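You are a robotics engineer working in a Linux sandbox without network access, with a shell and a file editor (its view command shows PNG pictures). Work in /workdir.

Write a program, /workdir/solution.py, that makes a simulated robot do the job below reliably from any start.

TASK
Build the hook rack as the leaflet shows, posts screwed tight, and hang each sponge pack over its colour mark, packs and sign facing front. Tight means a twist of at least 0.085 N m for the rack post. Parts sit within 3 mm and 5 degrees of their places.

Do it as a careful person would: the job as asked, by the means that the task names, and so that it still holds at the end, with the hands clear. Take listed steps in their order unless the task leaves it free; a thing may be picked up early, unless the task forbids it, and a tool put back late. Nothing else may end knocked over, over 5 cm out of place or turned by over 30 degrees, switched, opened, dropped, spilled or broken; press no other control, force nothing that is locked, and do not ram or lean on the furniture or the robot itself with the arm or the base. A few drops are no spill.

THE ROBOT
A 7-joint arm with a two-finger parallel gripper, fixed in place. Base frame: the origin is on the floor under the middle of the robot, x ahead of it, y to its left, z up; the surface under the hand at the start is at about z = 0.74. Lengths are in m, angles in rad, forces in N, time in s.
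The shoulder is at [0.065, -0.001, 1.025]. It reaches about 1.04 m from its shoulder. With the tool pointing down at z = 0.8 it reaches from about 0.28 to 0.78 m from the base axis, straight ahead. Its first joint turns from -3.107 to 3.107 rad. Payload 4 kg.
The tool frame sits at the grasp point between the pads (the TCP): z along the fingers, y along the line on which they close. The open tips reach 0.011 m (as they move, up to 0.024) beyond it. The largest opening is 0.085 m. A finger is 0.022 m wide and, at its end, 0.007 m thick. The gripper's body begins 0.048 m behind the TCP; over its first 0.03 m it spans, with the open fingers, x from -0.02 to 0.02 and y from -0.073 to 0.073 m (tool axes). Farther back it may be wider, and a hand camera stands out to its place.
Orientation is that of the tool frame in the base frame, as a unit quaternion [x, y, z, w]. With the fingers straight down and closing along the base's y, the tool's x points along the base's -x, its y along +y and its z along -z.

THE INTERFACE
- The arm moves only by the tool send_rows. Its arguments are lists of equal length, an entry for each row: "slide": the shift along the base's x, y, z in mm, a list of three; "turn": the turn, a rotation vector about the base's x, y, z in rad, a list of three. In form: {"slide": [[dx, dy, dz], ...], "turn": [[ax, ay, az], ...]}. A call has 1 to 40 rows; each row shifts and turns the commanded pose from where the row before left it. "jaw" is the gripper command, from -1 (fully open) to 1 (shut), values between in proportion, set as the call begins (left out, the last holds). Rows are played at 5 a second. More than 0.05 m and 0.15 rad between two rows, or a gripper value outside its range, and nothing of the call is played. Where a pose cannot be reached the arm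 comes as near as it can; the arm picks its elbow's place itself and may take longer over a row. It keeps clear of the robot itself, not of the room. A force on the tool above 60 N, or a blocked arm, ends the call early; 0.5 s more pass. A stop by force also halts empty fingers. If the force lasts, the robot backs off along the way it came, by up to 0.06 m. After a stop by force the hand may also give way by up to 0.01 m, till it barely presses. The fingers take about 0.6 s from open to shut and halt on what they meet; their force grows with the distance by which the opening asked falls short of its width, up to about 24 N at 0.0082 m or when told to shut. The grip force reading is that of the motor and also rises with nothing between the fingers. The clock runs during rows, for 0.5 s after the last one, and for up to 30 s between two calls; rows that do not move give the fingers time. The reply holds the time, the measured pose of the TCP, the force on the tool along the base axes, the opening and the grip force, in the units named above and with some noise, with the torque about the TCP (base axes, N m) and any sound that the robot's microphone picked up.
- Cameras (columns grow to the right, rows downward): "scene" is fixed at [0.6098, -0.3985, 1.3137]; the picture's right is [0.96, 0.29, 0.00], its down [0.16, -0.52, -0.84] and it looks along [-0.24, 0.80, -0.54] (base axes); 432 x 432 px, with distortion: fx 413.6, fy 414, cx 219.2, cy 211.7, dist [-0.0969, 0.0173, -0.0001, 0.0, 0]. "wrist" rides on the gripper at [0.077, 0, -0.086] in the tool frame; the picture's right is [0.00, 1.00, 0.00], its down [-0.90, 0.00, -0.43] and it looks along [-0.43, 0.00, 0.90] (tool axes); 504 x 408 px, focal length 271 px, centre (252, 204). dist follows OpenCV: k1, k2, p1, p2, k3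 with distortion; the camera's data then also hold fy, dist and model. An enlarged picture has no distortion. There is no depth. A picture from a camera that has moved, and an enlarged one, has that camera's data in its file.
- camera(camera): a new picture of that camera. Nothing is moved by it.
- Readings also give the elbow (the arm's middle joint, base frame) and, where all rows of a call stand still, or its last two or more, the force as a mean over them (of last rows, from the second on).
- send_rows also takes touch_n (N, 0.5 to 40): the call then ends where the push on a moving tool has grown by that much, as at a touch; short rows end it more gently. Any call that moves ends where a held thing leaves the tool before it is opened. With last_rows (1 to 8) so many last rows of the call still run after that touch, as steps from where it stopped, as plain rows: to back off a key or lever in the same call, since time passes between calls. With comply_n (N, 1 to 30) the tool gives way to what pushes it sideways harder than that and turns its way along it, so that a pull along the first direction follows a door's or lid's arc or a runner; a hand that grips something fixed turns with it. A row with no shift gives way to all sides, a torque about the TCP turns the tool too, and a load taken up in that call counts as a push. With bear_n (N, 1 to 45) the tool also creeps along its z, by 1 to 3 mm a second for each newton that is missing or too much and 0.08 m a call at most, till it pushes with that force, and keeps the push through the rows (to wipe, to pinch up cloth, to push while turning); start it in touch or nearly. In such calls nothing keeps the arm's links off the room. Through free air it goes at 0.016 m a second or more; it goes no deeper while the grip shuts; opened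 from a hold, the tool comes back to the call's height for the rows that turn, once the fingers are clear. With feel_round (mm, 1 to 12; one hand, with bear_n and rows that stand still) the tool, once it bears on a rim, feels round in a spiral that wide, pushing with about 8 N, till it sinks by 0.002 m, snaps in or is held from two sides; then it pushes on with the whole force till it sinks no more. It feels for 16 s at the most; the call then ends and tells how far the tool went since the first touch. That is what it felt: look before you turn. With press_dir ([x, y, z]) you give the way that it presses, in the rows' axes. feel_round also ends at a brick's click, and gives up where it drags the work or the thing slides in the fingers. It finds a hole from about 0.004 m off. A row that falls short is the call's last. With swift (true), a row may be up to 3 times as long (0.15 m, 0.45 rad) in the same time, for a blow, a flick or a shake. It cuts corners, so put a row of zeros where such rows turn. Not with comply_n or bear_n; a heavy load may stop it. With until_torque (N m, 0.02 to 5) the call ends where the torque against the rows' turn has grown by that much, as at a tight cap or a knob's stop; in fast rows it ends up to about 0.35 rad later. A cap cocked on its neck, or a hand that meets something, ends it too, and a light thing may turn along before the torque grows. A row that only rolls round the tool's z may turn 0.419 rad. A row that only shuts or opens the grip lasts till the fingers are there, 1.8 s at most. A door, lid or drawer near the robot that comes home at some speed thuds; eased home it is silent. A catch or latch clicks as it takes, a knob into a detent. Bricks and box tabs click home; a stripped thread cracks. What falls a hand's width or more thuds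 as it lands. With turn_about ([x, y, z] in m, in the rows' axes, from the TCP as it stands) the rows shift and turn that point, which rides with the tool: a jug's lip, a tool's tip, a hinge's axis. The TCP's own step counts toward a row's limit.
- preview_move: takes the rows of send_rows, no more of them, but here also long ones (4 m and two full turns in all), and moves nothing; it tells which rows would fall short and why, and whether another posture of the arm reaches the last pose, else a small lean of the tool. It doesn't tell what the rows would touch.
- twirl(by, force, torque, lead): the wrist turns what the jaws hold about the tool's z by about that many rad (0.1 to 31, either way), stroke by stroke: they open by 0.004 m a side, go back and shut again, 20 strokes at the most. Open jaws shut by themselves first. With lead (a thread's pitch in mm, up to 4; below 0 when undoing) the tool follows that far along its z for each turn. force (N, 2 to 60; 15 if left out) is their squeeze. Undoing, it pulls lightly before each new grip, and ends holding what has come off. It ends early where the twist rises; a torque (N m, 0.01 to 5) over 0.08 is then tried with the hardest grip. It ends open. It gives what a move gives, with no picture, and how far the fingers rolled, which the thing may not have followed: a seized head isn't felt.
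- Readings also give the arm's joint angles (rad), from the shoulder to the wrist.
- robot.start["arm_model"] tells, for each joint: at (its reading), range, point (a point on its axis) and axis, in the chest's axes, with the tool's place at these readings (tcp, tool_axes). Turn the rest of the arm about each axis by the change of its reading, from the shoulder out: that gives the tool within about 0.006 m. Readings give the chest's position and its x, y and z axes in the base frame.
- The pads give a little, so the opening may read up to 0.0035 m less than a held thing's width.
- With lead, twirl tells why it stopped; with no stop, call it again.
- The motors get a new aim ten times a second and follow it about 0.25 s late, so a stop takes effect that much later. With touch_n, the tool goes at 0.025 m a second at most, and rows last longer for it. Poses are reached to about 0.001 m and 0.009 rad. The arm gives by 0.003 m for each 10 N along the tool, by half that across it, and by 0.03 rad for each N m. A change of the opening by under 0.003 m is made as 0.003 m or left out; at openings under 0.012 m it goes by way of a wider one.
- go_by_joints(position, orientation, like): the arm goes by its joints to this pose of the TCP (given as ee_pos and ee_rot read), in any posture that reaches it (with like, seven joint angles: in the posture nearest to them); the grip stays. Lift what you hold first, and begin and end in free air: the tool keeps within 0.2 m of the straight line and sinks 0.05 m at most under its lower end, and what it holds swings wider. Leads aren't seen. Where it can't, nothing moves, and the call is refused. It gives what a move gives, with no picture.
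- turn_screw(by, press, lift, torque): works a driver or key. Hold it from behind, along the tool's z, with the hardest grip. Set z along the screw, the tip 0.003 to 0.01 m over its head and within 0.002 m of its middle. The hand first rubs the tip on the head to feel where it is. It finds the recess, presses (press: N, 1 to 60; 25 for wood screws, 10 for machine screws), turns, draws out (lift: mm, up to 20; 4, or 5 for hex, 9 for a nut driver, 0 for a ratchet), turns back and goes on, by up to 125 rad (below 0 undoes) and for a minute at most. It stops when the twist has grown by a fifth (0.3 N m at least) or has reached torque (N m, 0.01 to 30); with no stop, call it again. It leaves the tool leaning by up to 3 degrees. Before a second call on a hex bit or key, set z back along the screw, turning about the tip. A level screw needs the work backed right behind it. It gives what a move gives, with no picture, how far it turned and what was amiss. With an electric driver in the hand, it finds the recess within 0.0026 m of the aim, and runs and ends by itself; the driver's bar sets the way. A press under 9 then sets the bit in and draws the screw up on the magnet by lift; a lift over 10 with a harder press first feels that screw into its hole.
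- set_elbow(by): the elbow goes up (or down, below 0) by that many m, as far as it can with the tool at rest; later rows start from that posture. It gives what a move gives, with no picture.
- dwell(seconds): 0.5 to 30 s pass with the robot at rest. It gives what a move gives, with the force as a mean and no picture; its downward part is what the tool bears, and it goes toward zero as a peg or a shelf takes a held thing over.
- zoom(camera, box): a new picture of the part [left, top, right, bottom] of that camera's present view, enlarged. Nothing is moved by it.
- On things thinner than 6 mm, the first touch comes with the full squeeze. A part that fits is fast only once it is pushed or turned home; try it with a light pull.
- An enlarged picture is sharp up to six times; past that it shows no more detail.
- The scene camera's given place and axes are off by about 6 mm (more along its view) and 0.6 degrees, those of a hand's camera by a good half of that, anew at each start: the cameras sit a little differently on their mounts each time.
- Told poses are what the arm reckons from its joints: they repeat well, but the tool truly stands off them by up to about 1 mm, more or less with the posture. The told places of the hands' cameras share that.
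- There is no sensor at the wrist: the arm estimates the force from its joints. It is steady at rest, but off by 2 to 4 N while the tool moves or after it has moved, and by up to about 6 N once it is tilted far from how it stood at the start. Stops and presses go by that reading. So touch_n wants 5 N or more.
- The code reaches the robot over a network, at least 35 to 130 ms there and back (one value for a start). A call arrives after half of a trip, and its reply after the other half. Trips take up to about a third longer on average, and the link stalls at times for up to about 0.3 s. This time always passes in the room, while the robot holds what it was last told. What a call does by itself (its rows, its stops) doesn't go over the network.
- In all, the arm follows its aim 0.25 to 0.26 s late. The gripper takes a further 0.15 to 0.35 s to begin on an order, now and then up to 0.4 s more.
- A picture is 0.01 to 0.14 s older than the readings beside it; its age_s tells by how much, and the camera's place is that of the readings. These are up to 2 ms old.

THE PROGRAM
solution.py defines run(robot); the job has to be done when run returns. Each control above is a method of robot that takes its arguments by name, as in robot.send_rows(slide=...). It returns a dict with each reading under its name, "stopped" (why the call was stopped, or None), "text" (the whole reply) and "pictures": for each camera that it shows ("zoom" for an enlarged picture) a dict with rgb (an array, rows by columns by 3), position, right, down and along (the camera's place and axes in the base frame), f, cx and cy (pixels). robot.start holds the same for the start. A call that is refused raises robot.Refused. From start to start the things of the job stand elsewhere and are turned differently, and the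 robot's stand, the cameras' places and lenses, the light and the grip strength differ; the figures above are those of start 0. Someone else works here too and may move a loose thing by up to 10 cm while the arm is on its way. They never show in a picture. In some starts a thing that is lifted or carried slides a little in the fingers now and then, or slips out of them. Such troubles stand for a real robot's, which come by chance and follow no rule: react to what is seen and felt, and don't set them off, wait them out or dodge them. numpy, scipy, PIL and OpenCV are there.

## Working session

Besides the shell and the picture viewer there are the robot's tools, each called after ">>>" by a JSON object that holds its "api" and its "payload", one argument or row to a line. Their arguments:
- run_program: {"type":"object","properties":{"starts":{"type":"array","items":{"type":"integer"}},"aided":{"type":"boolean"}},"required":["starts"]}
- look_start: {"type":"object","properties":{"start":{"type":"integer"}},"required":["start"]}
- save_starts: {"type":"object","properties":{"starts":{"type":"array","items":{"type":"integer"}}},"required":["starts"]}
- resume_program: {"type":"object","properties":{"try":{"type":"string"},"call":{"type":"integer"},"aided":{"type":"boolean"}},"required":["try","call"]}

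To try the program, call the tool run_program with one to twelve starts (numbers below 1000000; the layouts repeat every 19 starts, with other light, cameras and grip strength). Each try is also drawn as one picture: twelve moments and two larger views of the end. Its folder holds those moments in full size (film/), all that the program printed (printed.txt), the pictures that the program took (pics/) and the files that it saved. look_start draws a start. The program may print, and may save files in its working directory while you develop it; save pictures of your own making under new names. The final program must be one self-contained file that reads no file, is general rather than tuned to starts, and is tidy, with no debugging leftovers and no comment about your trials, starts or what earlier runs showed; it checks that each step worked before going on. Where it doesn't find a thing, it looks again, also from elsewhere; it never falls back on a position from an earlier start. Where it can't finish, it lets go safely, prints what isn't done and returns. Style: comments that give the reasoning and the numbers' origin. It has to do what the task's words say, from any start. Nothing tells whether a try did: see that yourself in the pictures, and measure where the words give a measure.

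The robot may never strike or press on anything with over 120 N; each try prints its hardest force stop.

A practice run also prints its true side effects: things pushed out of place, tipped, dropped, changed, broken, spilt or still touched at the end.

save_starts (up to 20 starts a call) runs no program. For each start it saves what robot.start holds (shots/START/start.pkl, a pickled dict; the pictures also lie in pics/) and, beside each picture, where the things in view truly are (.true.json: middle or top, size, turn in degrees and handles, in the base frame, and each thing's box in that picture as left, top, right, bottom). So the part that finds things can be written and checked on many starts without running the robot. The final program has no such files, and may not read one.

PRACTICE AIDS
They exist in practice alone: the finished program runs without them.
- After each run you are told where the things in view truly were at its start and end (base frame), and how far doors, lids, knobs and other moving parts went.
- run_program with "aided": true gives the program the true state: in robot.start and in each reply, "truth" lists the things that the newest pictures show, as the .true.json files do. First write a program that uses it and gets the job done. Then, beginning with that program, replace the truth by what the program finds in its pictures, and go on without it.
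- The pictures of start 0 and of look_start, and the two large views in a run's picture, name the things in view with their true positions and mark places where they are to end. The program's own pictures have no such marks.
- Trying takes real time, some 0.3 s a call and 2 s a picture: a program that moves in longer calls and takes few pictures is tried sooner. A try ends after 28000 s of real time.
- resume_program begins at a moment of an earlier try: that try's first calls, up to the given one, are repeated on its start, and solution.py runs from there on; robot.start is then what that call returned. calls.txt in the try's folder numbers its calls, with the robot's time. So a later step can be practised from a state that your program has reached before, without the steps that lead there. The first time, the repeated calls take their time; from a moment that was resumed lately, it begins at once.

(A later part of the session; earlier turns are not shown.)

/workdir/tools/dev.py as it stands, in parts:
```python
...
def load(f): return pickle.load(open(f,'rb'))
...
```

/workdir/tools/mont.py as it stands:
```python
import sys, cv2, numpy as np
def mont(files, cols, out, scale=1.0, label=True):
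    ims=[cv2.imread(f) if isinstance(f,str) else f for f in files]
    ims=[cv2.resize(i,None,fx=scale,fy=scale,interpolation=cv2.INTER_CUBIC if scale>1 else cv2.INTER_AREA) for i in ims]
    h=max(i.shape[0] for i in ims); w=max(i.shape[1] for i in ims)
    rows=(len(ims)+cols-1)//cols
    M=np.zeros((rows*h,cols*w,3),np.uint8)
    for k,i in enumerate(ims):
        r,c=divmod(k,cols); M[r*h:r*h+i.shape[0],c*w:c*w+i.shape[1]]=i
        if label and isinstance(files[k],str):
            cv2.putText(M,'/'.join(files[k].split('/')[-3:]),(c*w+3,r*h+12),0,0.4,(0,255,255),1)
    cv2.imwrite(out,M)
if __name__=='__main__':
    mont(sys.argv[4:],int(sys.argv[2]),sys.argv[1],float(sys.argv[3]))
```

```bash
cd /workdir && ls && wc -l src/*.py && cat src/a_head.py src/b_shape.py src/c_models.py
```

```text
cal0.npy
cal17.npy
pics
runs
shots
solution.py
src
start0
tools
view
   80 src/a_head.py
  135 src/b_shape.py
   74 src/c_models.py
  128 src/d_vision.py
  127 src/f_arm.py
   26 src/z_run.py
  570 total
"""Build the hook rack: posts, notched bar, hooks, sponge packs, sign.

The wrist camera is first calibrated on the rack's base. The parts are then found by matching
models of their edges to its pictures. Each part is measured closely before it is gripped, once
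more in the fingers before it is fitted, and again after it has been let go.

Lengths are in mm and angles in rad unless a name or a comment says otherwise. A pose is a
4 x 4 matrix in the robot's base frame.
"""
import itertools
from functools import cached_property, lru_cache

import cv2
import numpy as np
from scipy.spatial.transform import Rotation

X, Y, Z = np.eye(3)
DEG = np.pi / 180
TABLE = 740.0  # height of the work surface, as given with the robot


class Trouble(Exception):
    """A step didn't work out. The caller looks afresh and tries again."""


# ---------------------------------------------------------------- poses

def unit(v):
    return v / np.maximum(np.linalg.norm(v, axis=-1, keepdims=True), 1e-9)


def pose(place=(0, 0, 0), axes=np.eye(3)):
    T = np.eye(4)
    T[:3, :3], T[:3, 3] = axes, place
    return T


def shift(x=0.0, y=0.0, z=0.0):
    return pose((x, y, z))


def turn(vector, about=(0, 0, 0)):
    """The rotation by a rotation vector about a point."""
    R = cv2.Rodrigues(np.asarray(vector, float))[0]
    return pose(about - R @ about, R)


def rotvec(T):
    return Rotation.from_matrix(T[:3, :3]).as_rotvec()


def inv(T):
    return pose(-T[:3, :3].T @ T[:3, 3], T[:3, :3].T)


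def apply(T, points):
    return np.asarray(points, float) @ T[:3, :3].T + T[:3, 3]


def frame(z, y):
    """Axes (as columns) with the given z, and with y as near to the given one as can be."""
    x = unit(np.cross(y, z))
    return np.column_stack([x, np.cross(unit(z), x), unit(z)])


def heading(angle):
    return np.array([np.cos(angle), np.sin(angle), 0.0])


def bearing(v):
    return np.arctan2(v[1], v[0])


def wrap(angle):
    return (angle + np.pi) % (2 * np.pi) - np.pi


def angle_between(a, b):
    return np.arccos(np.clip(unit(a) @ unit(b), -1, 1))


# ---------------------------------------------------------------- shapes

def box(xs, ys, zs):
    """A solid between the given limits: its pose, its half sizes, and whether it is round."""
    limits = np.sort(np.array([xs, ys, zs], float))
    return pose(limits.mean(1)), np.diff(limits)[:, 0] / 2, False


def rod(a, b, radius):
    """A cylinder from a to b. With a pair for the radius it is a beam of those half sizes."""
    a, b = np.array(a, float), np.array(b, float)
    along = unit(b - a)
    axes = frame(along, np.cross(along, X) if abs(along[0]) < 0.9 else Y)
    half = [*np.broadcast_to(radius, 2), np.linalg.norm(b - a) / 2]
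    return pose((a + b) / 2, axes), np.array(half), np.isscalar(radius)


def line(*corners, step=2.5):
    """Samples of a chain of straight edges, as rows of place and direction."""
    rows = []
    for a, b in zip(np.array(corners, float), np.array(corners[1:], float)):
        n = max(1, round(np.linalg.norm(b - a) / step))
        rows += [[*(a + (b - a) * (i + 0.5) / n), *unit(b - a)] for i in range(n)]
    return np.array(rows)


def circle(middle, radius, axis=Z, step=1.5):
    u, v, _ = frame(axis, Y if abs(axis[1]) < 0.9 else X).T
    a = np.linspace(0, 2 * np.pi, max(8, round(2 * np.pi * radius / step)), endpoint=False)[:, None]
    return np.hstack([middle + radius * (np.cos(a) * u + np.sin(a) * v),
                      np.cos(a) * v - np.sin(a) * u])


class Shape:
    """A union of boxes and cylinders, with further edges (holes, print) drawn on it."""

    def __init__(self, solids, drawn=(), step=2.5):
        self.solids, self.drawn, self.step = list(solids), list(drawn), step
        self.axes = np.array([s[0][:3, :3] for s in solids])
        self.middle = np.array([s[0][:3, 3] for s in solids])
        self.half = np.array([s[1] for s in solids])[:, None]
        self.round = np.array([s[2] for s in solids])[:, None]

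    def moved(self, T):
        return Shape([(T @ P, half, is_round) for P, half, is_round in self.solids])

    def __add__(self, other):
        return Shape(self.solids + other.solids)

    def local(self, points):
        return (points - self.middle[:, None]) @ self.axes

    def distance(self, points):
        """How far each point lies outside the shape (below 0: inside)."""
        p = np.abs(self.local(points))
        radial = np.hypot(p[..., 0], p[..., 1])
        p[..., 0] = np.where(self.round, radial, p[..., 0])
        p[..., 1] *= ~self.round
        p -= self.half
        outside = np.maximum(p, 0)
        deepest = np.maximum(np.maximum(p[..., 0], p[..., 1]), p[..., 2])
        return (np.sqrt(np.einsum("...i,...i", outside, outside)) + np.minimum(deepest, 0)).min(0)

    def hides(self, points, eye, grow):
        """Which points the shape, grown by that much, hides from the eye."""
        p = self.local(points)
        d = self.local(eye[None]) - p + 1e-9
        half = np.maximum(self.half + grow, 0.05)
        a, b = (-half - p) / d, (half - p) / d
        enter, leave = np.minimum(a, b).max(-1), np.maximum(a, b).min(-1)
        dd, pd = (d[..., :2] ** 2).sum(-1), (p[..., :2] * d[..., :2]).sum(-1)
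        root = pd ** 2 - dd * ((p[..., :2] ** 2).sum(-1) - half[..., 0] ** 2)
        width = np.sqrt(np.maximum(root, 0))
        enter = np.where(self.round, np.maximum(enter, (-pd - width) / dd), enter)
        leave = np.where(self.round, np.minimum(leave, (-pd + width) / dd), leave)
        return (np.maximum(enter, 0) < np.minimum(leave, 1)).any(0)

    @cached_property
    def corners(self):
        signs = np.array(list(itertools.product((-1, 1), repeat=3)))
        ring = np.array([[*heading(a)[:2], z] for a in np.arange(12) * np.pi / 6 for z in (-1, 1)])
        return np.vstack([apply(P, half * (ring if is_round else signs))
                          for P, half, is_round in self.solids])

    @cached_property
    def cloud(self):
        """Points over the surface, close enough that no finger fits between them."""
        clouds = []
        for P, half, is_round in self.solids:
            ticks = [np.linspace(-h, h, 2 + int(h / max(self.step, 2))) for h in half]
            p = np.stack(np.meshgrid(*ticks), -1).reshape(-1, 3)
            p = p[(np.abs(p) >= half - 1e-6).any(1)]
            if is_round:
                p[:, :2] *= half[0] / np.maximum(np.hypot(p[:, :1], p[:, 1:2]), half[0])
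            clouds.append(apply(P, p))
        return np.vstack(clouds)

    @cached_property
    def creases(self):
        """The edges that don't depend on the viewpoint."""
        rows = []
        for P, half, is_round in self.solids:
            if is_round:
                rows += [circle(apply(P, side * half * Z), half[0], P[:3, 2]) for side in (-1, 1)]
                continue
            for k, a, b in itertools.product(range(3), (-1, 1), (-1, 1)):
                ends = np.roll([[-1, a, b], [1, a, b]], k, axis=1) * half
                rows.append(line(*apply(P, ends), step=self.step))
        edges = np.vstack(rows)
        # Of eight points round a true edge two or six are inside; round a flat seam four are.
        u = unit(np.cross(edges[:, 3:], [0.31, 0.57, 0.76]))
        v = np.cross(edges[:, 3:], u)
        inside = sum(self.distance(edges[:, :3] + 0.2 * (np.cos(a) * u + np.sin(a) * v)) < 0
                     for a in np.arange(8) * np.pi / 4)
        return np.vstack([edges[(inside != 4) & (inside != 8)], *self.drawn])

    @cached_property
    def spines(self):
        """Samples along the cylinders' axes, as rows of place, direction and radius."""
        rows = [np.zeros((0, 7))]
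        for P, half, is_round in self.solids:
            if is_round:
                axis = line(*apply(P, [-half * Z, half * Z]), step=min(self.step, 2.5))
                rows.append(np.column_stack([axis, np.full(len(axis), half[0])]))
        return np.vstack(rows)

    def edges(self, eye):
        """The edges that show from a point, with the cylinders' outlines."""
        place, along, radius = self.spines[:, :3], self.spines[:, 3:6], self.spines[:, 6:]
        aside = unit(np.cross(along, place - eye)) * radius
        edges = np.vstack([self.creases, np.hstack([place + aside, along]),
                           np.hstack([place - aside, along])])
        return edges[~self.hides(edges[:, :3], eye, -0.2)]


# ---------------------------------------------------------------- the parts and the hand
# Sizes were measured in rectified close-ups. Each part's frame has z up and y to the back, as
# the part sits in the finished rack, and its origin in the middle of the face that it rests on.

PLATE = 12.0                        # thickness of the base
STUDS = ((-125, 35), (125, 35))     # M8, 10 mm high
MARKS = (-70, 0, 70)                # x of the colour marks, and of the notches above them
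MARK_Y, MARK_RADIUS = -35, 12.9
SHOULDER, POST_HEIGHT = 120.0, 157.0
BAR_HEIGHT, NOTCH_FLOOR = 18.0, 15.0
ROD_Z, BEND_Y, HOOK_TIP = -13.9, -54.3, (0, -63.1, -8.1)
HOLE_Z = 74.0                       # the 10 mm hole in a pack's tab


def rings(height):
    solids = [rod((x, 0, 0), (x, 0, height), 8.7) for x, _ in STUDS]
    return solids, [circle((x, 0, z), 4.5, step=1) for x, _ in STUDS for z in (0, height)]


def bar_shape():
    solids, drawn = rings(BAR_HEIGHT)
    solids.append(box((-117, 117), (-3, 3), (0, NOTCH_FLOOR)))
    limits = [-117, *[x + side * 11.7 for x in MARKS for side in (-1, 1)], 117]
    solids += [box(xs, (-3, 3), (NOTCH_FLOOR, BAR_HEIGHT)) for xs in zip(limits[::2], limits[1::2])]
    drawn += [line((x + side * 8.6, -3, NOTCH_FLOOR), (x + side * 8.6, 3, NOTCH_FLOOR), step=1)
              for x in MARKS for side in (-1, 1)]
    return Shape(solids, drawn, step=3)


BASE = Shape([box((-145, 145), (-60, 60), (0, PLATE))]
             + [rod((x, y, PLATE), (x, y, PLATE + 9), 3.9) for x, y in STUDS],
             [circle((x, MARK_Y, PLATE + 0.2), MARK_RADIUS, step=2) for x in MARKS], step=6)
POST = Shape([rod((0, 0, 0), (0, 0, 14), 15), rod((0, 0, 14), (0, 0, SHOULDER), 7),
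              rod((0, 0, SHOULDER), (0, 0, 153), 4), rod((0, 0, 153), (0, 0, POST_HEIGHT), 2.5)])
BAR = bar_shape()
SIGN = Shape(rings(18)[0] + [box((-117.7, 117.7), (-2, 2), (4, 51.8))], rings(18)[1], step=4)
HOOK = Shape([box((-8, 8), (-6.3, 6.3), (0, 3)), box((-8, 8), (-6.3, -3.3), (-19, 0)),
              box((-8, 8), (3.3, 6.3), (-19, 0)), rod((0, -6.3, ROD_Z), (0, BEND_Y, ROD_Z), 1.75),
              rod((0, BEND_Y, ROD_Z), HOOK_TIP, 1.75)], step=1.5)
PACK = Shape([box((-22, 22), (-15, 15), (0, 60)), box((-18, 18), (-0.75, 0.75), (60, 90))],
             [circle((0, y, HOLE_Z), 5, Y, step=1.2) for y in (-0.75, 0.75)])
HOLDER = Shape([box((-65, 65), (-35, 20), (0, 12)), box((-65, 65), (-3, 3), (12, 40))], step=4)


def fingertip(opening):
    """How far the tips reach beyond the TCP: 11 mm when open, more as the 57.5 mm links swing in."""
    return np.sqrt(57.5 ** 2 - (opening / 2 - 5.7) ** 2) - 33.0


def pads(opening):
    tip = fingertip(opening)
    return [box((-11, 11), (side * opening / 2, side * (opening / 2 + 7)), (tip - 37.5, tip))
            for side in (-1, 1)]


@lru_cache(None)
def hand(opening):
    """The gripper, its cameras and the wrist in the tool frame, sized from scene pictures."""
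    tip, y = fingertip(opening), opening / 2
    solids = pads(opening)
    for s in (-1, 1):
        solids += [box((-7, 7), (s * y, s * (y + 13)), (tip - 37.5, tip - 8)),
                   rod((0, s * (y + 8), tip - 40), (0, s * (y + 25), tip - 52), (14, 7)),
                   rod((0, s * (y + 7.5), tip - 45), (0, s * 13, -77), (20, 6.5)),
                   rod((0, s * (y + 25), tip - 52), (0, s * (54 + y / 4), -68 - y / 2), (14, 8))]
    return Shape(solids + [box((-20, 20), (-38, 38), (-80, -48)),
                           box((-20, 20), (-60, 60), (-98, -70)),
                           rod((0, 0, -90), (0, 0, -200), 39),
                           rod((0, 0, -200), (0, 0, -360), 46),
                           box((-56, -30), (-16, 16), (-120, -82)),
                           box((35, 98), (-18, 18), (-125, -82)),
                           box((35, 75), (-46, 46), (-165, -138))])
```

```bash
cd /workdir && cat src/d_vision.py src/f_arm.py src/z_run.py tools/dev.py tools/build.sh
```

```text
# ---------------------------------------------------------------- measuring in pictures

class View:
    """A picture with its camera's pose, and the hand that stood in its way."""

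    def __init__(self, picture, mount=np.eye(4), tool=None, opening=85):
        self.rgb = np.asarray(picture["rgb"], np.float32)
        self.told = pose(1000 * np.array(picture["position"]),
                         frame(np.array(picture["along"]), np.array(picture["down"])))
        self.focal = picture["f"]
        self.centre = np.array([picture["cx"], picture["cy"]]) - 0.5
        self.tool, self.opening, self.blurs = tool, opening, {}
        self.remount(mount)

    def remount(self, mount):
        self.camera = self.told @ mount
        self.eye = self.camera[:3, 3]

    def project(self, points):
        """Pixels, and depths along the view."""
        p = (points - self.eye) @ self.camera[:3, :3]
        depth = np.maximum(p[..., 2], 1.0)
        return self.centre + self.focal * p[..., :2] / depth[..., None], depth

    def contains(self, points, border=3):
        pixels, _ = self.project(points)
        return ((pixels > border) & (pixels < np.array(self.rgb.shape[1::-1]) - 1 - border)).all(-1)

    def on_plane(self, pixels, height):
        rays = np.concatenate([(pixels - self.centre) / self.focal, np.ones_like(pixels[..., :1])], -1)
        rays = rays @ self.camera[:3, :3].T
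        return self.eye + rays * (height - self.eye[2]) / np.minimum(rays[..., 2:], -1e-3)

    def colours(self, points, blur=0.0):
        """The colours at a two-dimensional array of points; blur is in pixels."""
        level = int(np.clip(np.round(np.log2(max(blur, 0.1) / 0.7)), -1, 3))
        if level not in self.blurs:
            self.blurs[level] = cv2.GaussianBlur(self.rgb, (0, 0), 0.7 * 2.0 ** level)
        pixels = self.project(points)[0].astype(np.float32)
        return cv2.remap(self.blurs[level], pixels, None, cv2.INTER_LINEAR,
                         borderMode=cv2.BORDER_REPLICATE)

    def shows(self, points, others=None):
        """Which points lie in the picture with neither the hand nor the other things before them."""
        seen = self.contains(points)
        if self.tool is not None and seen.any():
            back = inv(self.tool)
            fingers = Shape(hand(round(self.opening)).solids[:12])
            seen[seen] = ~fingers.hides(apply(back, points[seen]), apply(back, self.eye), 1.0)
        if others is not None and seen.any():
            seen[seen] = ~others.hides(points[seen], self.eye, -0.3)
        return seen

    def edges(self, shape, T, others=None):
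        """A shape's edges that show here, in the shape's own frame."""
        edges = shape.edges(apply(inv(T), self.eye))
        points = apply(T, edges[:, :3])
        side_on = np.linalg.norm(np.cross(edges[:, 3:] @ T[:3, :3].T, unit(points - self.eye)), axis=1)
        return edges[self.shows(points, others) & (side_on > 0.2)]

    def seek(self, edges, T, reach):
        """Look across each edge, within reach, for the picture's own edge.

        Gives the points, the directions searched, the offsets found, and their weights (0 to 1).
        """
        points, along = apply(T, edges[:, :3]), edges[:, 3:] @ T[:3, :3].T
        across = unit(np.cross(along, points - self.eye))
        pixel = np.median(self.project(points)[1]) / self.focal
        reach = max(reach, 1.5 * pixel)
        offsets = np.linspace(-1.4, 1.4, 15) * reach
        step = offsets[1] - offsets[0]
        grid = points[:, None] + offsets[:, None] * across[:, None]
        # Three lines side by side average the grain away.
        profile = sum(self.colours(grid + side * max(step, pixel) * along[:, None], 0.6 * step / pixel)
                      for side in (-1.5, 0, 1.5)) / 3
        slope = np.linalg.norm(profile[:, 2:] - profile[:, :-2], axis=2) * max(1, 0.7 * pixel / step)
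        left, mid, right = slope[:, :-2], slope[:, 1:-1], slope[:, 2:]
        peak = (mid >= left) & (mid > right)
        where = offsets[2:-2] + step * (right - left) / np.maximum(4 * mid - 2 * left - 2 * right, 1e-6) * peak
        # Faint edges of shiny parts must count nearly as much as their glaring highlights.
        merit = peak * mid ** 2 / (mid ** 2 + EDGE_CONTRAST ** 2) * np.exp(-(where / reach) ** 2)
        best = np.arange(len(points)), merit.argmax(1)
        return points, across, where[best], merit[best]


EDGE_CONTRAST = 10.0  # grey levels; grain stays under about a third of it


def twist_rows(points, across, about):
    """How offsets across edges change with a small shift and a small turn about a point."""
    return np.hstack([across, np.cross(points - about, across)])


def nudge(twist, about):
    return pose(twist[:3]) @ turn(twist[3:], about)


def fit(shape, T, views, slack, reaches=(4, 2, 1, 0.5), others=None, axes=np.eye(3), about=None):
    """Refine a pose on the edges in the views.

    slack tells how far the pose may be off: three shifts in mm and three turns in degrees, along
    the given axes, about the given point. Gives the pose and the share of edges that matched.
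    """
    about = apply(T, shape.corners.mean(0)) if about is None else about
    scale = np.kron(np.eye(2), axes) * np.array(slack) * [1, 1, 1, DEG, DEG, DEG]
    start, state = T, np.zeros(6)
    for reach in reaches:
        seen = [(view, view.edges(shape, T, others)) for view in views]
        seen = [(view, edges) for view, edges in seen if len(edges) > 5]
        if not seen:
            return T, 0.0
        for _ in range(3):
            points, across, offset, weight = map(np.concatenate, zip(*[v.seek(e, T, reach) for v, e in seen]))
            rows = twist_rows(points, across, about + (scale @ state)[:3]) @ scale
            # Neighbouring samples err alike, so each counts as if it were off by the whole reach.
            weighted = rows.T * weight / max(reach, 0.7) ** 2
            state += np.linalg.solve(weighted @ rows + np.eye(6), weighted @ offset - state)
            T = nudge(scale @ state, about) @ start
    return T, match(shape, T, views, others)


def match(shape, T, views, others=None, reach=0.7):
    """The share of a shape's edges that the views confirm."""
    seen = [(view, view.edges(shape, T, others)) for view in views]
    weights = [view.seek(edges, T, reach)[3] for view, edges in seen if len(edges) > 5]
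    return np.concatenate(weights).sum() / (sum(map(len, weights)) + 10) if weights else 0.0


# ---------------------------------------------------------------- moving the arm

def tool_axes(yaw, pitch=0.0):
    """Fingers down with the camera on the side of yaw; pitch tips the fingers toward that side."""
    return (turn(Z * yaw) @ turn(-Y * pitch))[:3, :3] @ np.diag([1.0, -1.0, -1.0])


def tool_yaw(T):
    """The tool's turn about the vertical, whatever its lean."""
    return np.arctan2(T[1, 0] + T[0, 1], T[0, 0] - T[1, 1])


def glide(a, b, speed, spin=None):
    """One pose a row from a to b, easing in and out. speed is the peak in mm a row.

    spin is the turn about the vertical, for when it isn't to go the short way round.
    """
    spin = wrap(tool_yaw(b) - tool_yaw(a)) if spin is None else spin
    lean = rotvec(inv(a) @ turn(-Z * spin) @ b)
    way = b[:3, 3] - a[:3, 3]
    # A row may turn 0.15 rad; the easing's peak is 1.5 times its mean.
    n = int(1.5 * max(np.linalg.norm(way) / speed, (abs(spin) + np.linalg.norm(lean)) / 0.14)) + 1
    shares = [t * t * (3 - 2 * t) for t in np.arange(1, n + 1) / n]
    return [pose(a[:3, 3] + s * way, (turn(Z * spin * s) @ a @ turn(lean * s))[:3, :3]) for s in shares]


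class Arm:
    """The robot's controls in terms of tool poses."""

    def __init__(self, robot):
        self.robot = robot
        self.note(robot.start)
        model = robot.start["arm_model"]
        joints = 1000 * (np.array(model["point"]) + robot.start["chest position"])
        self.shoulder = np.array([*joints[0, :2], joints[1, 2]])
        self.upper, self.fore, self.wrist = (np.linalg.norm(a - b) for a, b in (
            (joints[1], joints[3]), (joints[3], joints[5]), (joints[5], self.tool[:3, 3])))
        self.mount = np.eye(4)  # how the wrist camera truly sits, seen from where it is told to
        self.lens = inv(self.tool) @ View(robot.start["pictures"]["wrist"]).told

    def note(self, reply):
        self.reply = reply
        self.tool = pose(1000 * np.array(reply["ee_pos"]), Rotation.from_quat(reply["ee_rot"]).as_matrix())
        self.opening = 1000 * reply["grip_width"]
        self.force = np.array(reply["contact_force"])
        return reply["stopped"]

    def azimuth(self, T):
        return bearing(T[:3, 3] - self.wrist * T[:3, 2] - self.shoulder)

    def roll(self, T):
        """About what the last joint reads at a pose: 0 with the camera on the far side."""
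        return wrap(tool_yaw(T) - self.azimuth(T))

    def strain(self, T):
        """0 for an easy pose, more near the joints' limits, infinite out of reach."""
        span = T[:3, 3] - self.wrist * T[:3, 2] - self.shoulder
        d = np.linalg.norm(span)
        if not 270 < d < self.upper + self.fore - 14:
            return np.inf
        out = span / d
        along = (d * d + self.fore ** 2 - self.upper ** 2) / (2 * d)
        forearm = along * out - np.sqrt(self.fore ** 2 - along ** 2) * unit(Z - out * out[2])
        bend = angle_between(forearm, T[:3, 2])
        if bend > 1.9:  # the wrist bends by 2.04 at most
            return np.inf
        # A straight wrist or elbow makes the joints whirl; the last joint stops at 3.05.
        return (max(0, d - 690) / 30 + max(0, 0.4 - bend) * 5 + max(0, bend - 1.6) * 3
                + max(0, abs(self.roll(T)) - 2.3) * 1.5)

    def spin(self, goal):
        """The turn about the vertical to a goal that keeps the last joint within its range."""
        last = self.reply["joint angles"][6]
        now, then = last + wrap(self.roll(self.tool) - last), self.roll(goal)
        if abs(then) > 2.9 and then * now < 0:  # the elbow can swing out to bridge this much
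            then -= np.sign(then) * 2 * np.pi
        return then - now + wrap(self.azimuth(goal) - self.azimuth(self.tool))

    def play(self, poses, rest=2, **options):
        """Go through the poses, one a row, then rest for some rows. Tells why it was stopped."""
        poses = [self.tool, *poses]
        poses += poses[-1:] * rest
        slides = [(b[:3, 3] - a[:3, 3]).tolist() for a, b in zip(poses, poses[1:])]
        turns = [rotvec(b @ inv(a)).tolist() for a, b in zip(poses, poses[1:])]
        for i in range(0, len(slides), 40):
            stopped = self.note(self.robot.send_rows(slide=slides[i:i + 40], turn=turns[i:i + 40], **options))
            if stopped:
                return stopped
        return None

    def move(self, goal, speed=20, **options):
        return self.play(glide(self.tool, goal, speed), **options)

    def jaws(self, opening):
        self.play([], rest=4, jaw=float(np.clip(1 - opening / 42.5, -1, 1)))

    def picture(self, box=None):
        if box is None:
            picture = self.robot.camera(camera="wrist")["pictures"]["wrist"]
        else:
            picture = self.robot.zoom(camera="wrist", box=box)["pictures"]["zoom"]
        view = View(picture, self.mount, opening=self.opening)
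        view.tool = view.told @ inv(self.lens)
        return view

    def facing(self, point, distance, yaw, pitch, dip=0.0):
        """The tool pose that has a point at that distance, dip above the picture's middle."""
        T = pose(axes=tool_axes(yaw, pitch))
        camera = T @ self.lens
        ray = np.cos(dip) * camera[:3, 2] - np.sin(dip) * camera[:3, 1]
        return pose(point - distance * ray - camera[:3, 3]) @ T

    def within_reach(self, T, about):
        """The pose, leant outward about a point as far as the arm needs to reach it with ease."""
        axis = np.cross(heading(bearing(about - self.shoulder)), Z)
        leant = [turn(axis * lean * DEG, about) @ T for lean in range(0, 45, 4)]
        return min(leant, key=lambda P: max(self.strain(P), 0.5))

    def unwind(self, azimuth):
        """Go high over the table by the joints, into the plain posture with the elbow up."""
        self.move(shift(z=max(0, 1090 - self.tool[2, 3])) @ self.tool, 40)
        place = self.shoulder + 400 * heading(azimuth) + 65 * Z
        quaternion = Rotation.from_matrix(tool_axes(azimuth, 20 * DEG)).as_quat()
        self.note(self.robot.go_by_joints(position=(place / 1000).tolist(), orientation=quaternion.tolist(),
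                                          like=[float(azimuth), 0.0, 0.0, 1.8, 0.0, 1.0, 0.0]))

import pickle
def log(*a): print(*a,file=open('log.txt','a'))
def run(robot):
    arm=Arm(robot); T={t['name']:t for t in robot.start['truth']}
    b=T['hook rack base']; B=shift(b['centre'][0]*1000,b['centre'][1]*1000,TABLE)@turn(Z*b['yaw']*DEG)
    out=[]; truth={}
    def go(G):
        s=arm.play(glide(arm.tool,G,45,arm.spin(G)))
        log(np.round(G[:3,3]),np.round((arm.tool-G)[:3,3],1),np.round(rotvec(arm.tool@inv(G)),3),s,round(arm.strain(G),2),round(arm.roll(G),2),arm.reply['joint angles'],arm.reply['time_s'])
    def shot(tag,box=None):
        o=robot.camera(camera='wrist') if box is None else robot.zoom(camera='wrist',box=box)
        out.append(dict(tag=tag,pic=o['pictures']['wrist' if box is None else 'zoom'],tool=arm.tool,opening=arm.opening,truth=o.get('truth'),q=arm.reply['joint angles']))
    a0=arm.azimuth(arm.tool)
    arm.unwind(a0); log(arm.reply['joint angles'],arm.reply['time_s'])
    az=bearing(B[:3,3]-arm.shoulder)
    go(pose(arm.shoulder*[1,1,0]+heading(az+.2)*520+Z*1080,tool_axes(az+.2,28*DEG))); shot('find')
    M=B[:3,3]+Z*12-heading(az)*10
    for yaw,pitch,dist in [(0,0,330),(0,35,310),(90,0,330),(90,40,330),(-90,40,330),(-90,0,330)]:
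        go(arm.within_reach(arm.facing(M,dist,az+yaw*DEG,pitch*DEG,8*DEG),M)); shot('cal'); shot('calz',[112,55,392,281])
        if pitch==35: shot('fing',[102,165,402,408])
    for rad,pitch,ts in [(20,15,(-280,0,280)),(-120,5,(300,100,-100,-300)),(-260,33,(-280,0,280))]:
        for t in ts:
            C=B[:3,3]+heading(az)*rad+heading(az+np.pi/2)*t+Z*400
            G=arm.facing(C,0,az,pitch*DEG)
            go(arm.within_reach(G,C)); shot('sur')
    pickle.dump(dict(views=out,start=robot.start),open('data.pkl','wb'))
import sys,os,glob,pickle,json,time
sys.path.insert(0,'/workdir/tools')
_src=''.join(open(f).read() for f in sorted(glob.glob('/workdir/src/[a-y]_*.py')))
open('/tmp/_lib.py','w').write(_src)
exec(compile(_src,'/tmp/_lib.py','exec'))
from mont import mont
np.set_printoptions(precision=2,suppress=True,linewidth=170)
def load(f): return pickle.load(open(f,'rb'))
def draw(view,items,scale=1,others=None,im=None):
    im=np.ascontiguousarray(view.rgb[:,:,::-1].astype(np.uint8)) if im is None else im
    im=cv2.resize(im,None,fx=scale,fy=scale,interpolation=cv2.INTER_CUBIC)
    for it in items:
        e=view.edges(it[0],it[1],others)
        for q in view.project(apply(it[1],e[:,:3]))[0]:
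            cv2.circle(im,tuple(int(round(((c+.5)*scale-.5)*16)) for c in q),12,it[2] if len(it)>2 else (0,0,255),-1,cv2.LINE_AA,4)
    return im
def desc(T):
    return f"{T[:3,3]} yaw {bearing(T[:3,0])/DEG:.2f} z{T[:3,2].round(3)}"
#!/bin/bash
cd /workdir; cat src/[a-z]_*.py > solution.py; python3 -c "import ast;ast.parse(open('solution.py').read())"; wc -l solution.py
```

```bash
cd /workdir && ls runs && for s in 14 0 17; do echo == $s; cat runs/006_start$s/log.txt | cut -c1-170; done; python3 - <<'E'
import pickle
d=pickle.load(open('runs/006_start0/data.pkl','rb'))
for t in d['start']['truth']: print(t)
print(d['start']['text'][:600] if 'text' in d['start'] else d['start'].keys())
E
```

```text
002_start0
003_start0
004_start17
005_start14
006_start0
006_start1
006_start14
006_start16
006_start17
006_start18
006_start3
006_start5
006_start6
== 14
[0.024, -0.038, 0.126, 1.817, 0.007, 1.011, 0.0] 9.1
[ 428.  367. 1080.] [0.2 0.3 0.2] [0.001 0.004 0.   ] None 0.0 0.0 [0.489, 0.194, -0.353, 1.663, 0.108, 0.812, -0.091] 13.0
[609. 365. 981.] [-0.   0.5 -0.4] [ 0.001 -0.002 -0.001] None 0.0 -0.0 [0.504, 0.817, -0.213, 0.855, 0.168, 1.34, -0.084] 15.5
[499. 292. 907.] [ 0.6 -0.6  0.2] [-0.001  0.006  0.003] None 0.0 -0.0 [0.75, 0.433, 0.223, 2.302, 0.243, -0.415, -0.264] 18.9
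[591. 379. 979.] [-0.2  0.1  0.1] [ 0.005 -0.004 -0.001] None 0.0 1.53 [0.321, 1.028, -1.105, 0.752, 0.908, 1.616, 1.175] 25.6
[655. 239. 937.] [ 0.   0.1 -0.1] [ 0.005  0.003 -0.002] None 0.0 2.16 [-0.243, 1.328, -1.449, 0.754, 0.599, 1.531, 1.702] 28.7
[515. 456. 937.] [ 0.2 -0.7 -1.1] [0.003 0.004 0.007] None 0.0 -2.16 [1.347, 1.094, 0.798, 0.803, 0.03, 1.45, -1.95] 39.0
[618. 342. 980.] [-0.8 -0.4  0.2] [-0.002 -0.    -0.007] None 0.0 -1.53 [0.703, 0.873, 0.463, 0.761, -0.361, 1.496, -1.382] 42.0
[ 761.  126. 1033.] [0.1 0.7 0.7] [0.    0.001 0.004] None 0.0 0.46 [0.161, 0.812, 0.105, 0.721, -0.211, 1.314, 0.517] 47.5
[ 600.  358. 1037.] [ 0.6 -0.4 -0.4] [ 0.002 -0.004  0.   ] None 0.0 -0.0 [0.661, 0.646, 0.168, 1.009, -0.119, 1.229, 0.07] 50.7
[ 449.  598. 1033.] [-0.3  0.6 -0.3] [-0.002  0.008 -0.004] None 0.0 -0.46 [1.105, 0.82, 0.188, 0.703, -0.037, 1.323, -0.415] 53.8
[ 303.  521. 1047.] [ 0.6 -0.7  0.3] [ 0.    -0.005  0.002] None 0.0 -0.58 [1.251, 0.599, 0.188, 1.031, -0.059, 1.442, -0.506] 56.2
[ 413.  355. 1047.] [-0.4  0.4 -0.4] [ 0.002 -0.004  0.002] None 0.0 -0.21 [0.93, 0.4, 0.202, 1.36, -0.065, 1.299, -0.145] 58.8
[ 524.  188. 1047.] [ 0.2 -0.5  0.6] [0.    0.002 0.004] None 0.0 0.21 [0.553, 0.407, 0.288, 1.353, -0.143, 1.318, 0.326] 61.3
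[ 634.   21. 1047.] [ 0.  -0.1  0.3] [ 0.001  0.002 -0.004] None 0.0 0.57 [0.154, 0.607, 0.297, 1.026, -0.223, 1.466, 0.686] 63.9
[ 550.  -11. 1026.] [-0.3  0.3 -0.5] [-0.    -0.     0.001] None 0.0 0.87 [-0.126, 0.209, 0.201, 1.868, -0.693, 0.81, 1.323] 66.3
[ 395.  223. 1026.] [-0.1 -0.5  0.3] [-0.002 -0.001  0.002] None 0.0 -0.0 [0.047, -0.089, -0.483, 2.176, -0.14, 0.473, 0.15] 69.5
[ 240.  456. 1026.] [0.2 0.7 0.3] [-0.    -0.     0.001] None 0.0 -0.88 [0.792, 0.326, -0.86, 1.833, 0.929, 0.97, -1.506] 73.1
== 0
[1.403, -0.033, 0.035, 1.812, 0.002, 1.016, 0.007] 7.3
[ 369.  418. 1080.] [-0.5  0.3  0.1] [ 0.    -0.004 -0.001] None 0.0 0.0 [1.121, 0.169, 0.222, 1.682, -0.065, 0.805, 0.058] 9.9
[463. 366. 980.] [ 0.5 -0.3  0.4] [ 0.001  0.003 -0.003] None 0.0 -0.0 [0.895, 0.614, 0.302, 1.229, -0.182, 1.326, 0.133] 12.5
[367. 279. 933.] [-0.4  0.2 -0.3] [ 0.004  0.001 -0.   ] None 1.94 -0.01 [0.703, 0.131, -0.031, 2.395, -0.428, 0.002, 0.429] 15.1
[430. 365. 980.] [-0.6 -0.5 -0.2] [-0.002  0.001 -0.005] None 0.0 1.53 [0.538, 0.59, -0.419, 1.312, 0.239, 1.29, 1.342] 21.0
[532. 253. 941.] [-0.1  0.2 -0.4] [ 0.003 -0.008  0.005] None 0.02 2.13 [-0.091, 0.955, -0.621, 1.068, -0.148, 1.492, 1.974] 23.6
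[361. 446. 941.] [-0.3 -0.   0. ] [-0.002 -0.002  0.003] None 0.03 -2.13 [1.229, 0.887, -0.15, 1.063, -2.47, -1.648, 0.853] 31.7
[463. 333. 980.] [ 0.7 -0.4  0.2] [-0.002  0.001 -0.005] None 0.0 -1.53 [0.408, 0.614, -0.506, 1.295, -2.848, -1.307, 1.388] 34.3
[ 618.  128. 1037.] [ 0.3 -0.2 -0.1] [-0.004  0.003 -0.006] None 0.0 0.59 [-0.452, 0.902, -1.48, 1.251, -2.213, -1.443, 3.06] 39.3
[ 430.  336. 1037.] [-0.2  0.5 -0.6] [0.001 0.004 0.   ] None 0.0 -0.0 [-0.066, 0.696, -1.45, 1.557, -2.285, -1.3, 2.447] 42.3
[ 243.  543. 1037.] [-0.9 -0.2 -0.3] [ 0.003 -0.003  0.002] None 0.0 -0.59 [0.756, 0.752, -1.197, 1.265, -2.21, -1.436, 2.009] 45.3
[ 113.  453. 1047.] [-0.4  0.1  0.7] [ 0.002 -0.004  0.   ] None 0.0 -0.76 [0.759, 0.628, -1.318, 1.456, -2.445, -1.497, 1.813] 47.5
[ 247.  304. 1047.] [ 0.7  0.4 -0. ] [-0.001  0.003  0.001] None 0.0 -0.31 [-0.047, 0.557, -1.672, 1.759, -2.513, -1.415, 2.157] 49.9
[ 381.  156. 1047.] [-0.2 -0.4 -0.2] [-0.003 -0.002  0.002] None 0.0 0.3 [-0.572, 0.77, -1.869, 1.765, -2.36, -1.567, 2.534] 52.3
[ 515.    8. 1047.] [ 0.4  0.5 -0.3] [-0.002  0.001  0.002] None 0.0 0.76 [-0.745, 0.972, -1.819, 1.461, -2.149, -1.752, 3.009] 54.7
[ 436.  -37. 1026.] [-0.3 -0.3  0.5] [ 0.004  0.002 -0.008] None 0.0 1.27 [-1.328, 1.232, -2.21, 2.033, -2.086, -1.367, 2.941] 56.9
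[ 248.  171. 1026.] [ 0.4  0.4 -0.5] [-0.004 -0.002  0.002] None 0.0 -0.01 [-1.295, 0.644, -2.639, 2.423, -2.346, -0.944, 2.15] 59.8
[  61.  379. 1026.] [ 85.9 -94.9   0.3] [ 0.    -0.002  0.001] None 0.0 -1.27 [-0.955, 0.253, -2.749, 2.299, -2.367, -0.923, 1.651] 61.8
== 17
[1.009, -0.037, 0.059, 1.815, 0.005, 1.009, -0.002] 9.2
[ 367.  419. 1080.] [-0.1  0.  -0.2] [-0.003  0.005 -0.001] None 0.0 0.0 [0.911, 0.176, -0.028, 1.669, 0.007, 0.813, -0.005] 11.1
[503. 404. 980.] [ 0.3 -0.7 -0.2] [-0.001  0.002 -0.004] None 0.0 -0.0 [0.757, 0.752, 0.051, 0.953, -0.035, 1.438, 0.019] 13.7
[398. 309. 925.] [-0.1  0.1  0.3] [ 0.001 -0.002  0.004] None 1.34 -0.0 [0.716, 0.239, -0.023, 2.356, -0.023, -0.136, 0.03] 16.6
[471. 404. 980.] [0.2 0.5 0.3] [ 0.003  0.001 -0.002] None 0.0 1.53 [0.412, 0.834, -0.871, 1.049, 0.602, 1.491, 1.168] 22.8
[573. 292. 941.] [-0.3 -0.7 -0.8] [-0.002 -0.001  0.002] None 0.33 2.09 [-0.065, 1.199, -1.091, 0.761, 0.284, 1.641, 1.705] 25.5
[400. 485. 941.] [ 0.8  0.2 -0.8] [-0.006  0.    -0.   ] None 0.34 -2.09 [1.581, 1.185, 1.182, 0.792, -0.332, 1.665, -1.656] 33.8
[502. 372. 980.] [-0.3  0.2  0.4] [ 0.004 -0.002  0.001] None 0.0 -1.53 [1.117, 0.813, 0.965, 1.094, -0.644, 1.517, -1.127] 36.4
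[ 659.  167. 1036.] [-0.3  0.9 -0.2] [-0.005  0.002 -0.007] None 0.0 0.53 [0.504, 0.642, 0.602, 1.093, -0.529, 1.316, 0.787] 41.5
[ 470.  374. 1036.] [ 0.3 -0.7 -0.1] [ 0.002 -0.002  0.003] None 0.0 -0.0 [1.136, 0.45, 0.63, 1.414, -0.335, 1.108, 0.265] 44.5
[ 282.  581. 1036.] [ 0.4  0.4 -0.4] [ 0.002 -0.002  0.003] None 0.0 -0.53 [1.58, 0.648, 0.635, 1.094, -0.29, 1.253, -0.295] 47.5
[ 152.  490. 1047.] [-0.5 -0.4  0.2] [-0.002  0.001 -0.003] None 0.0 -0.68 [1.662, 0.419, 0.386, 1.346, -0.11, 1.333, -0.555] 50.1
[ 287.  342. 1047.] [0.3 0.1 0.3] [ 0.     0.002 -0.003] None 0.0 -0.26 [1.36, 0.199, 0.445, 1.651, -0.075, 1.227, -0.168] 52.6
[ 421.  195. 1047.] [-0.1  0.2  0. ] [-0.001  0.003  0.008] None 0.0 0.26 [0.977, 0.211, 0.627, 1.656, -0.164, 1.237, 0.428] 55.0
[ 556.   47. 1047.] [ 0.2 -0.7 -0.8] [-0.002  0.001 -0.001] None 0.0 0.68 [0.482, 0.456, 0.684, 1.356, -0.354, 1.377, 0.941] 57.4
[ 477.    2. 1026.] [0.1 0.7 0.9] [ 0.001 -0.004 -0.002] None 0.0 1.1 [0.237, 0.096, 0.663, 2.021, -0.754, 0.934, 1.583] 59.6
[ 289.  209. 1026.] [-0.1 -0.4 -0.4] [-0.002  0.001  0.002] None 0.0 -0.0 [0.309, -0.358, -0.264, 2.354, -0.325, 0.583, 0.38] 62.6
[ 100.  416. 1026.] [0.2 0.7 0.2] [ 0.007 -0.002 -0.001] None 0.0 -1.1 [1.262, 0.143, -0.648, 1.983, 0.787, 0.944, -1.604] 67.4
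{'name': 'hook rack base', 'centre': [0.454, 0.356, 0.751], 'size': [0.29, 0.12, 0.022], 'yaw': -54.0, 'tilt': 0, 'foot_top_z': [0.74, 0.762]}
{'name': 'notched bar', 'centre': [0.325, 0.207, 0.749], 'size': [0.268, 0.017, 0.018], 'yaw': -48.0, 'tilt': 0, 'foot_top_z': [0.74, 0.758]}
{'name': 'saddle hook', 'centre': [0.518, 0.135, 0.771], 'size': [0.016, 0.071, 0.022], 'yaw': -49.0, 'tilt': 3, 'foot_top_z': [0.758, 0.783]}
{'name': 'saddle hook', 'centre': [0.547, 0.101, 0.771], 'size': [0.016, 0.071, 0.022], 'yaw': -49.0, 'tilt': 3, 'foot_top_z': [0.758, 0.783]}
{'name': 'saddle hook', 'centre': [0.576, 0.067, 0.771], 'size': [0.016, 0.071, 0.022], 'yaw': -49.0, 'tilt': 3, 'foot_top_z': [0.758, 0.783]}
{'name': 'pink sponge pack', 'centre': [0.285, 0.487, 0.785], 'size': [0.044, 0.03, 0.09], 'yaw': -48.0, 'tilt': 0, 'foot_top_z': [0.74, 0.83]}
{'name': 'orange sponge pack', 'centre': [0.426, 0.595, 0.785], 'size': [0.044, 0.03, 0.09], 'yaw': -80.0, 'tilt': 0, 'foot_top_z': [0.74, 0.83]}
{'name': 'purple sponge pack', 'centre': [0.184, 0.34, 0.785], 'size': [0.044, 0.03, 0.09], 'yaw': -29.0, 'tilt': 0, 'foot_top_z': [0.74, 0.83]}
{'name': 'hook rack sign', 'centre': [0.375, 0.274, 0.766], 'size': [0.268, 0.017, 0.052], 'yaw': -41.0, 'tilt': 0, 'foot_top_z': [0.74, 0.792]}
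{'name': 'rack post', 'centre': [0.63, 0.217, 0.75], 'size': [0.03, 0.03, 0.157], 'yaw': -93.0, 'tilt': 94, 'foot_top_z': [0.729, 0.771]}
{'name': 'rack post', 'centre': [0.666, 0.153, 0.818], 'size': [0.03, 0.03, 0.157], 'yaw': 148.0, 'tilt': 0, 'foot_top_z': [0.74, 0.897]}
{'name': 'face powder box', 'centre': [0.039, 0.52, 0.752], 'size': [0.054, 0.054, 0.024], 'yaw': -45.0, 'tilt': 0, 'foot_top_z': [0.74, 0.764]}
{'name': 'address label', 'centre': [0.214, 0.653, 0.815], 'size': [0.06, 0.04, 0.0], 'yaw': -45.0, 'tilt': 0, 'foot_top_z': [0.815, 0.816]}
{'name': 'mascara box', 'centre': [0.106, 0.601, 0.751], 'size': [0.024, 0.085, 0.022], 'yaw': -45.0, 'tilt': 0, 'foot_top_z': [0.74, 0.762]}
{'name': 'label feeder', 'centre': [0.259, 0.697, 0.777], 'size': [0.12, 0.118, 0.075], 'yaw': -45.0, 'tilt': 0, 'foot_top_z': [0.74, 0.815]}
{'name': 'brown carton right bottom flap', 'centre': [-0.048, 0.638, 0.744], 'handles': [[-0.083, 0.635, 0.743]], 'moves': 'turns', 'axis': [-0.71, 0.71, -0.03], 'pivot': [-0.022, 0.663, 0.744], 'now': -0.0, 'shut_open': [90.0, 0.0]}
time_s: 0.0
ee_pos: [0.147, 0.4359, 1.0242]
ee_rot: [0.001, 1.0, 0.0, -0.001]
contact_force: [0.0, 0.0, 0.0]
torque: [0.0, 0.0, 0.0]
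grip_width: 0.0851
grasp_force: 0.2
joint angles: [1.346, 0.346, -0.033, 1.504, 0.01, 1.29, 1.759]
elbow: [0.0971, 0.1379, 1.4209]
chest position: [0.0001, 0.0, 1.0249]
chest axes: [[1.0, 0.0, 0.0], [0.0, 1.0, 0.0], [0.0, 0.0, 1.0]]
```

```bash
cd /workdir && cat > /tmp/m.py <<'E'
exec(open('/workdir/tools/dev.py').read())
s=sys.argv[1]
d=load(f'runs/006_start{s}/data.pkl')
ims=[np.ascontiguousarray(v['pic']['rgb'][:,:,::-1]) for v in d['views'] if v['tag'] in ('find','sur') ]+[np.ascontiguousarray(v['pic']['rgb'][:,:,::-1]) for v in d['views'] if v['tag'] in ('fing',) ]
mont(ims,4,'view/a.png',0.85)
E
python3 /tmp/m.py 0
```

```text
(no output)
```

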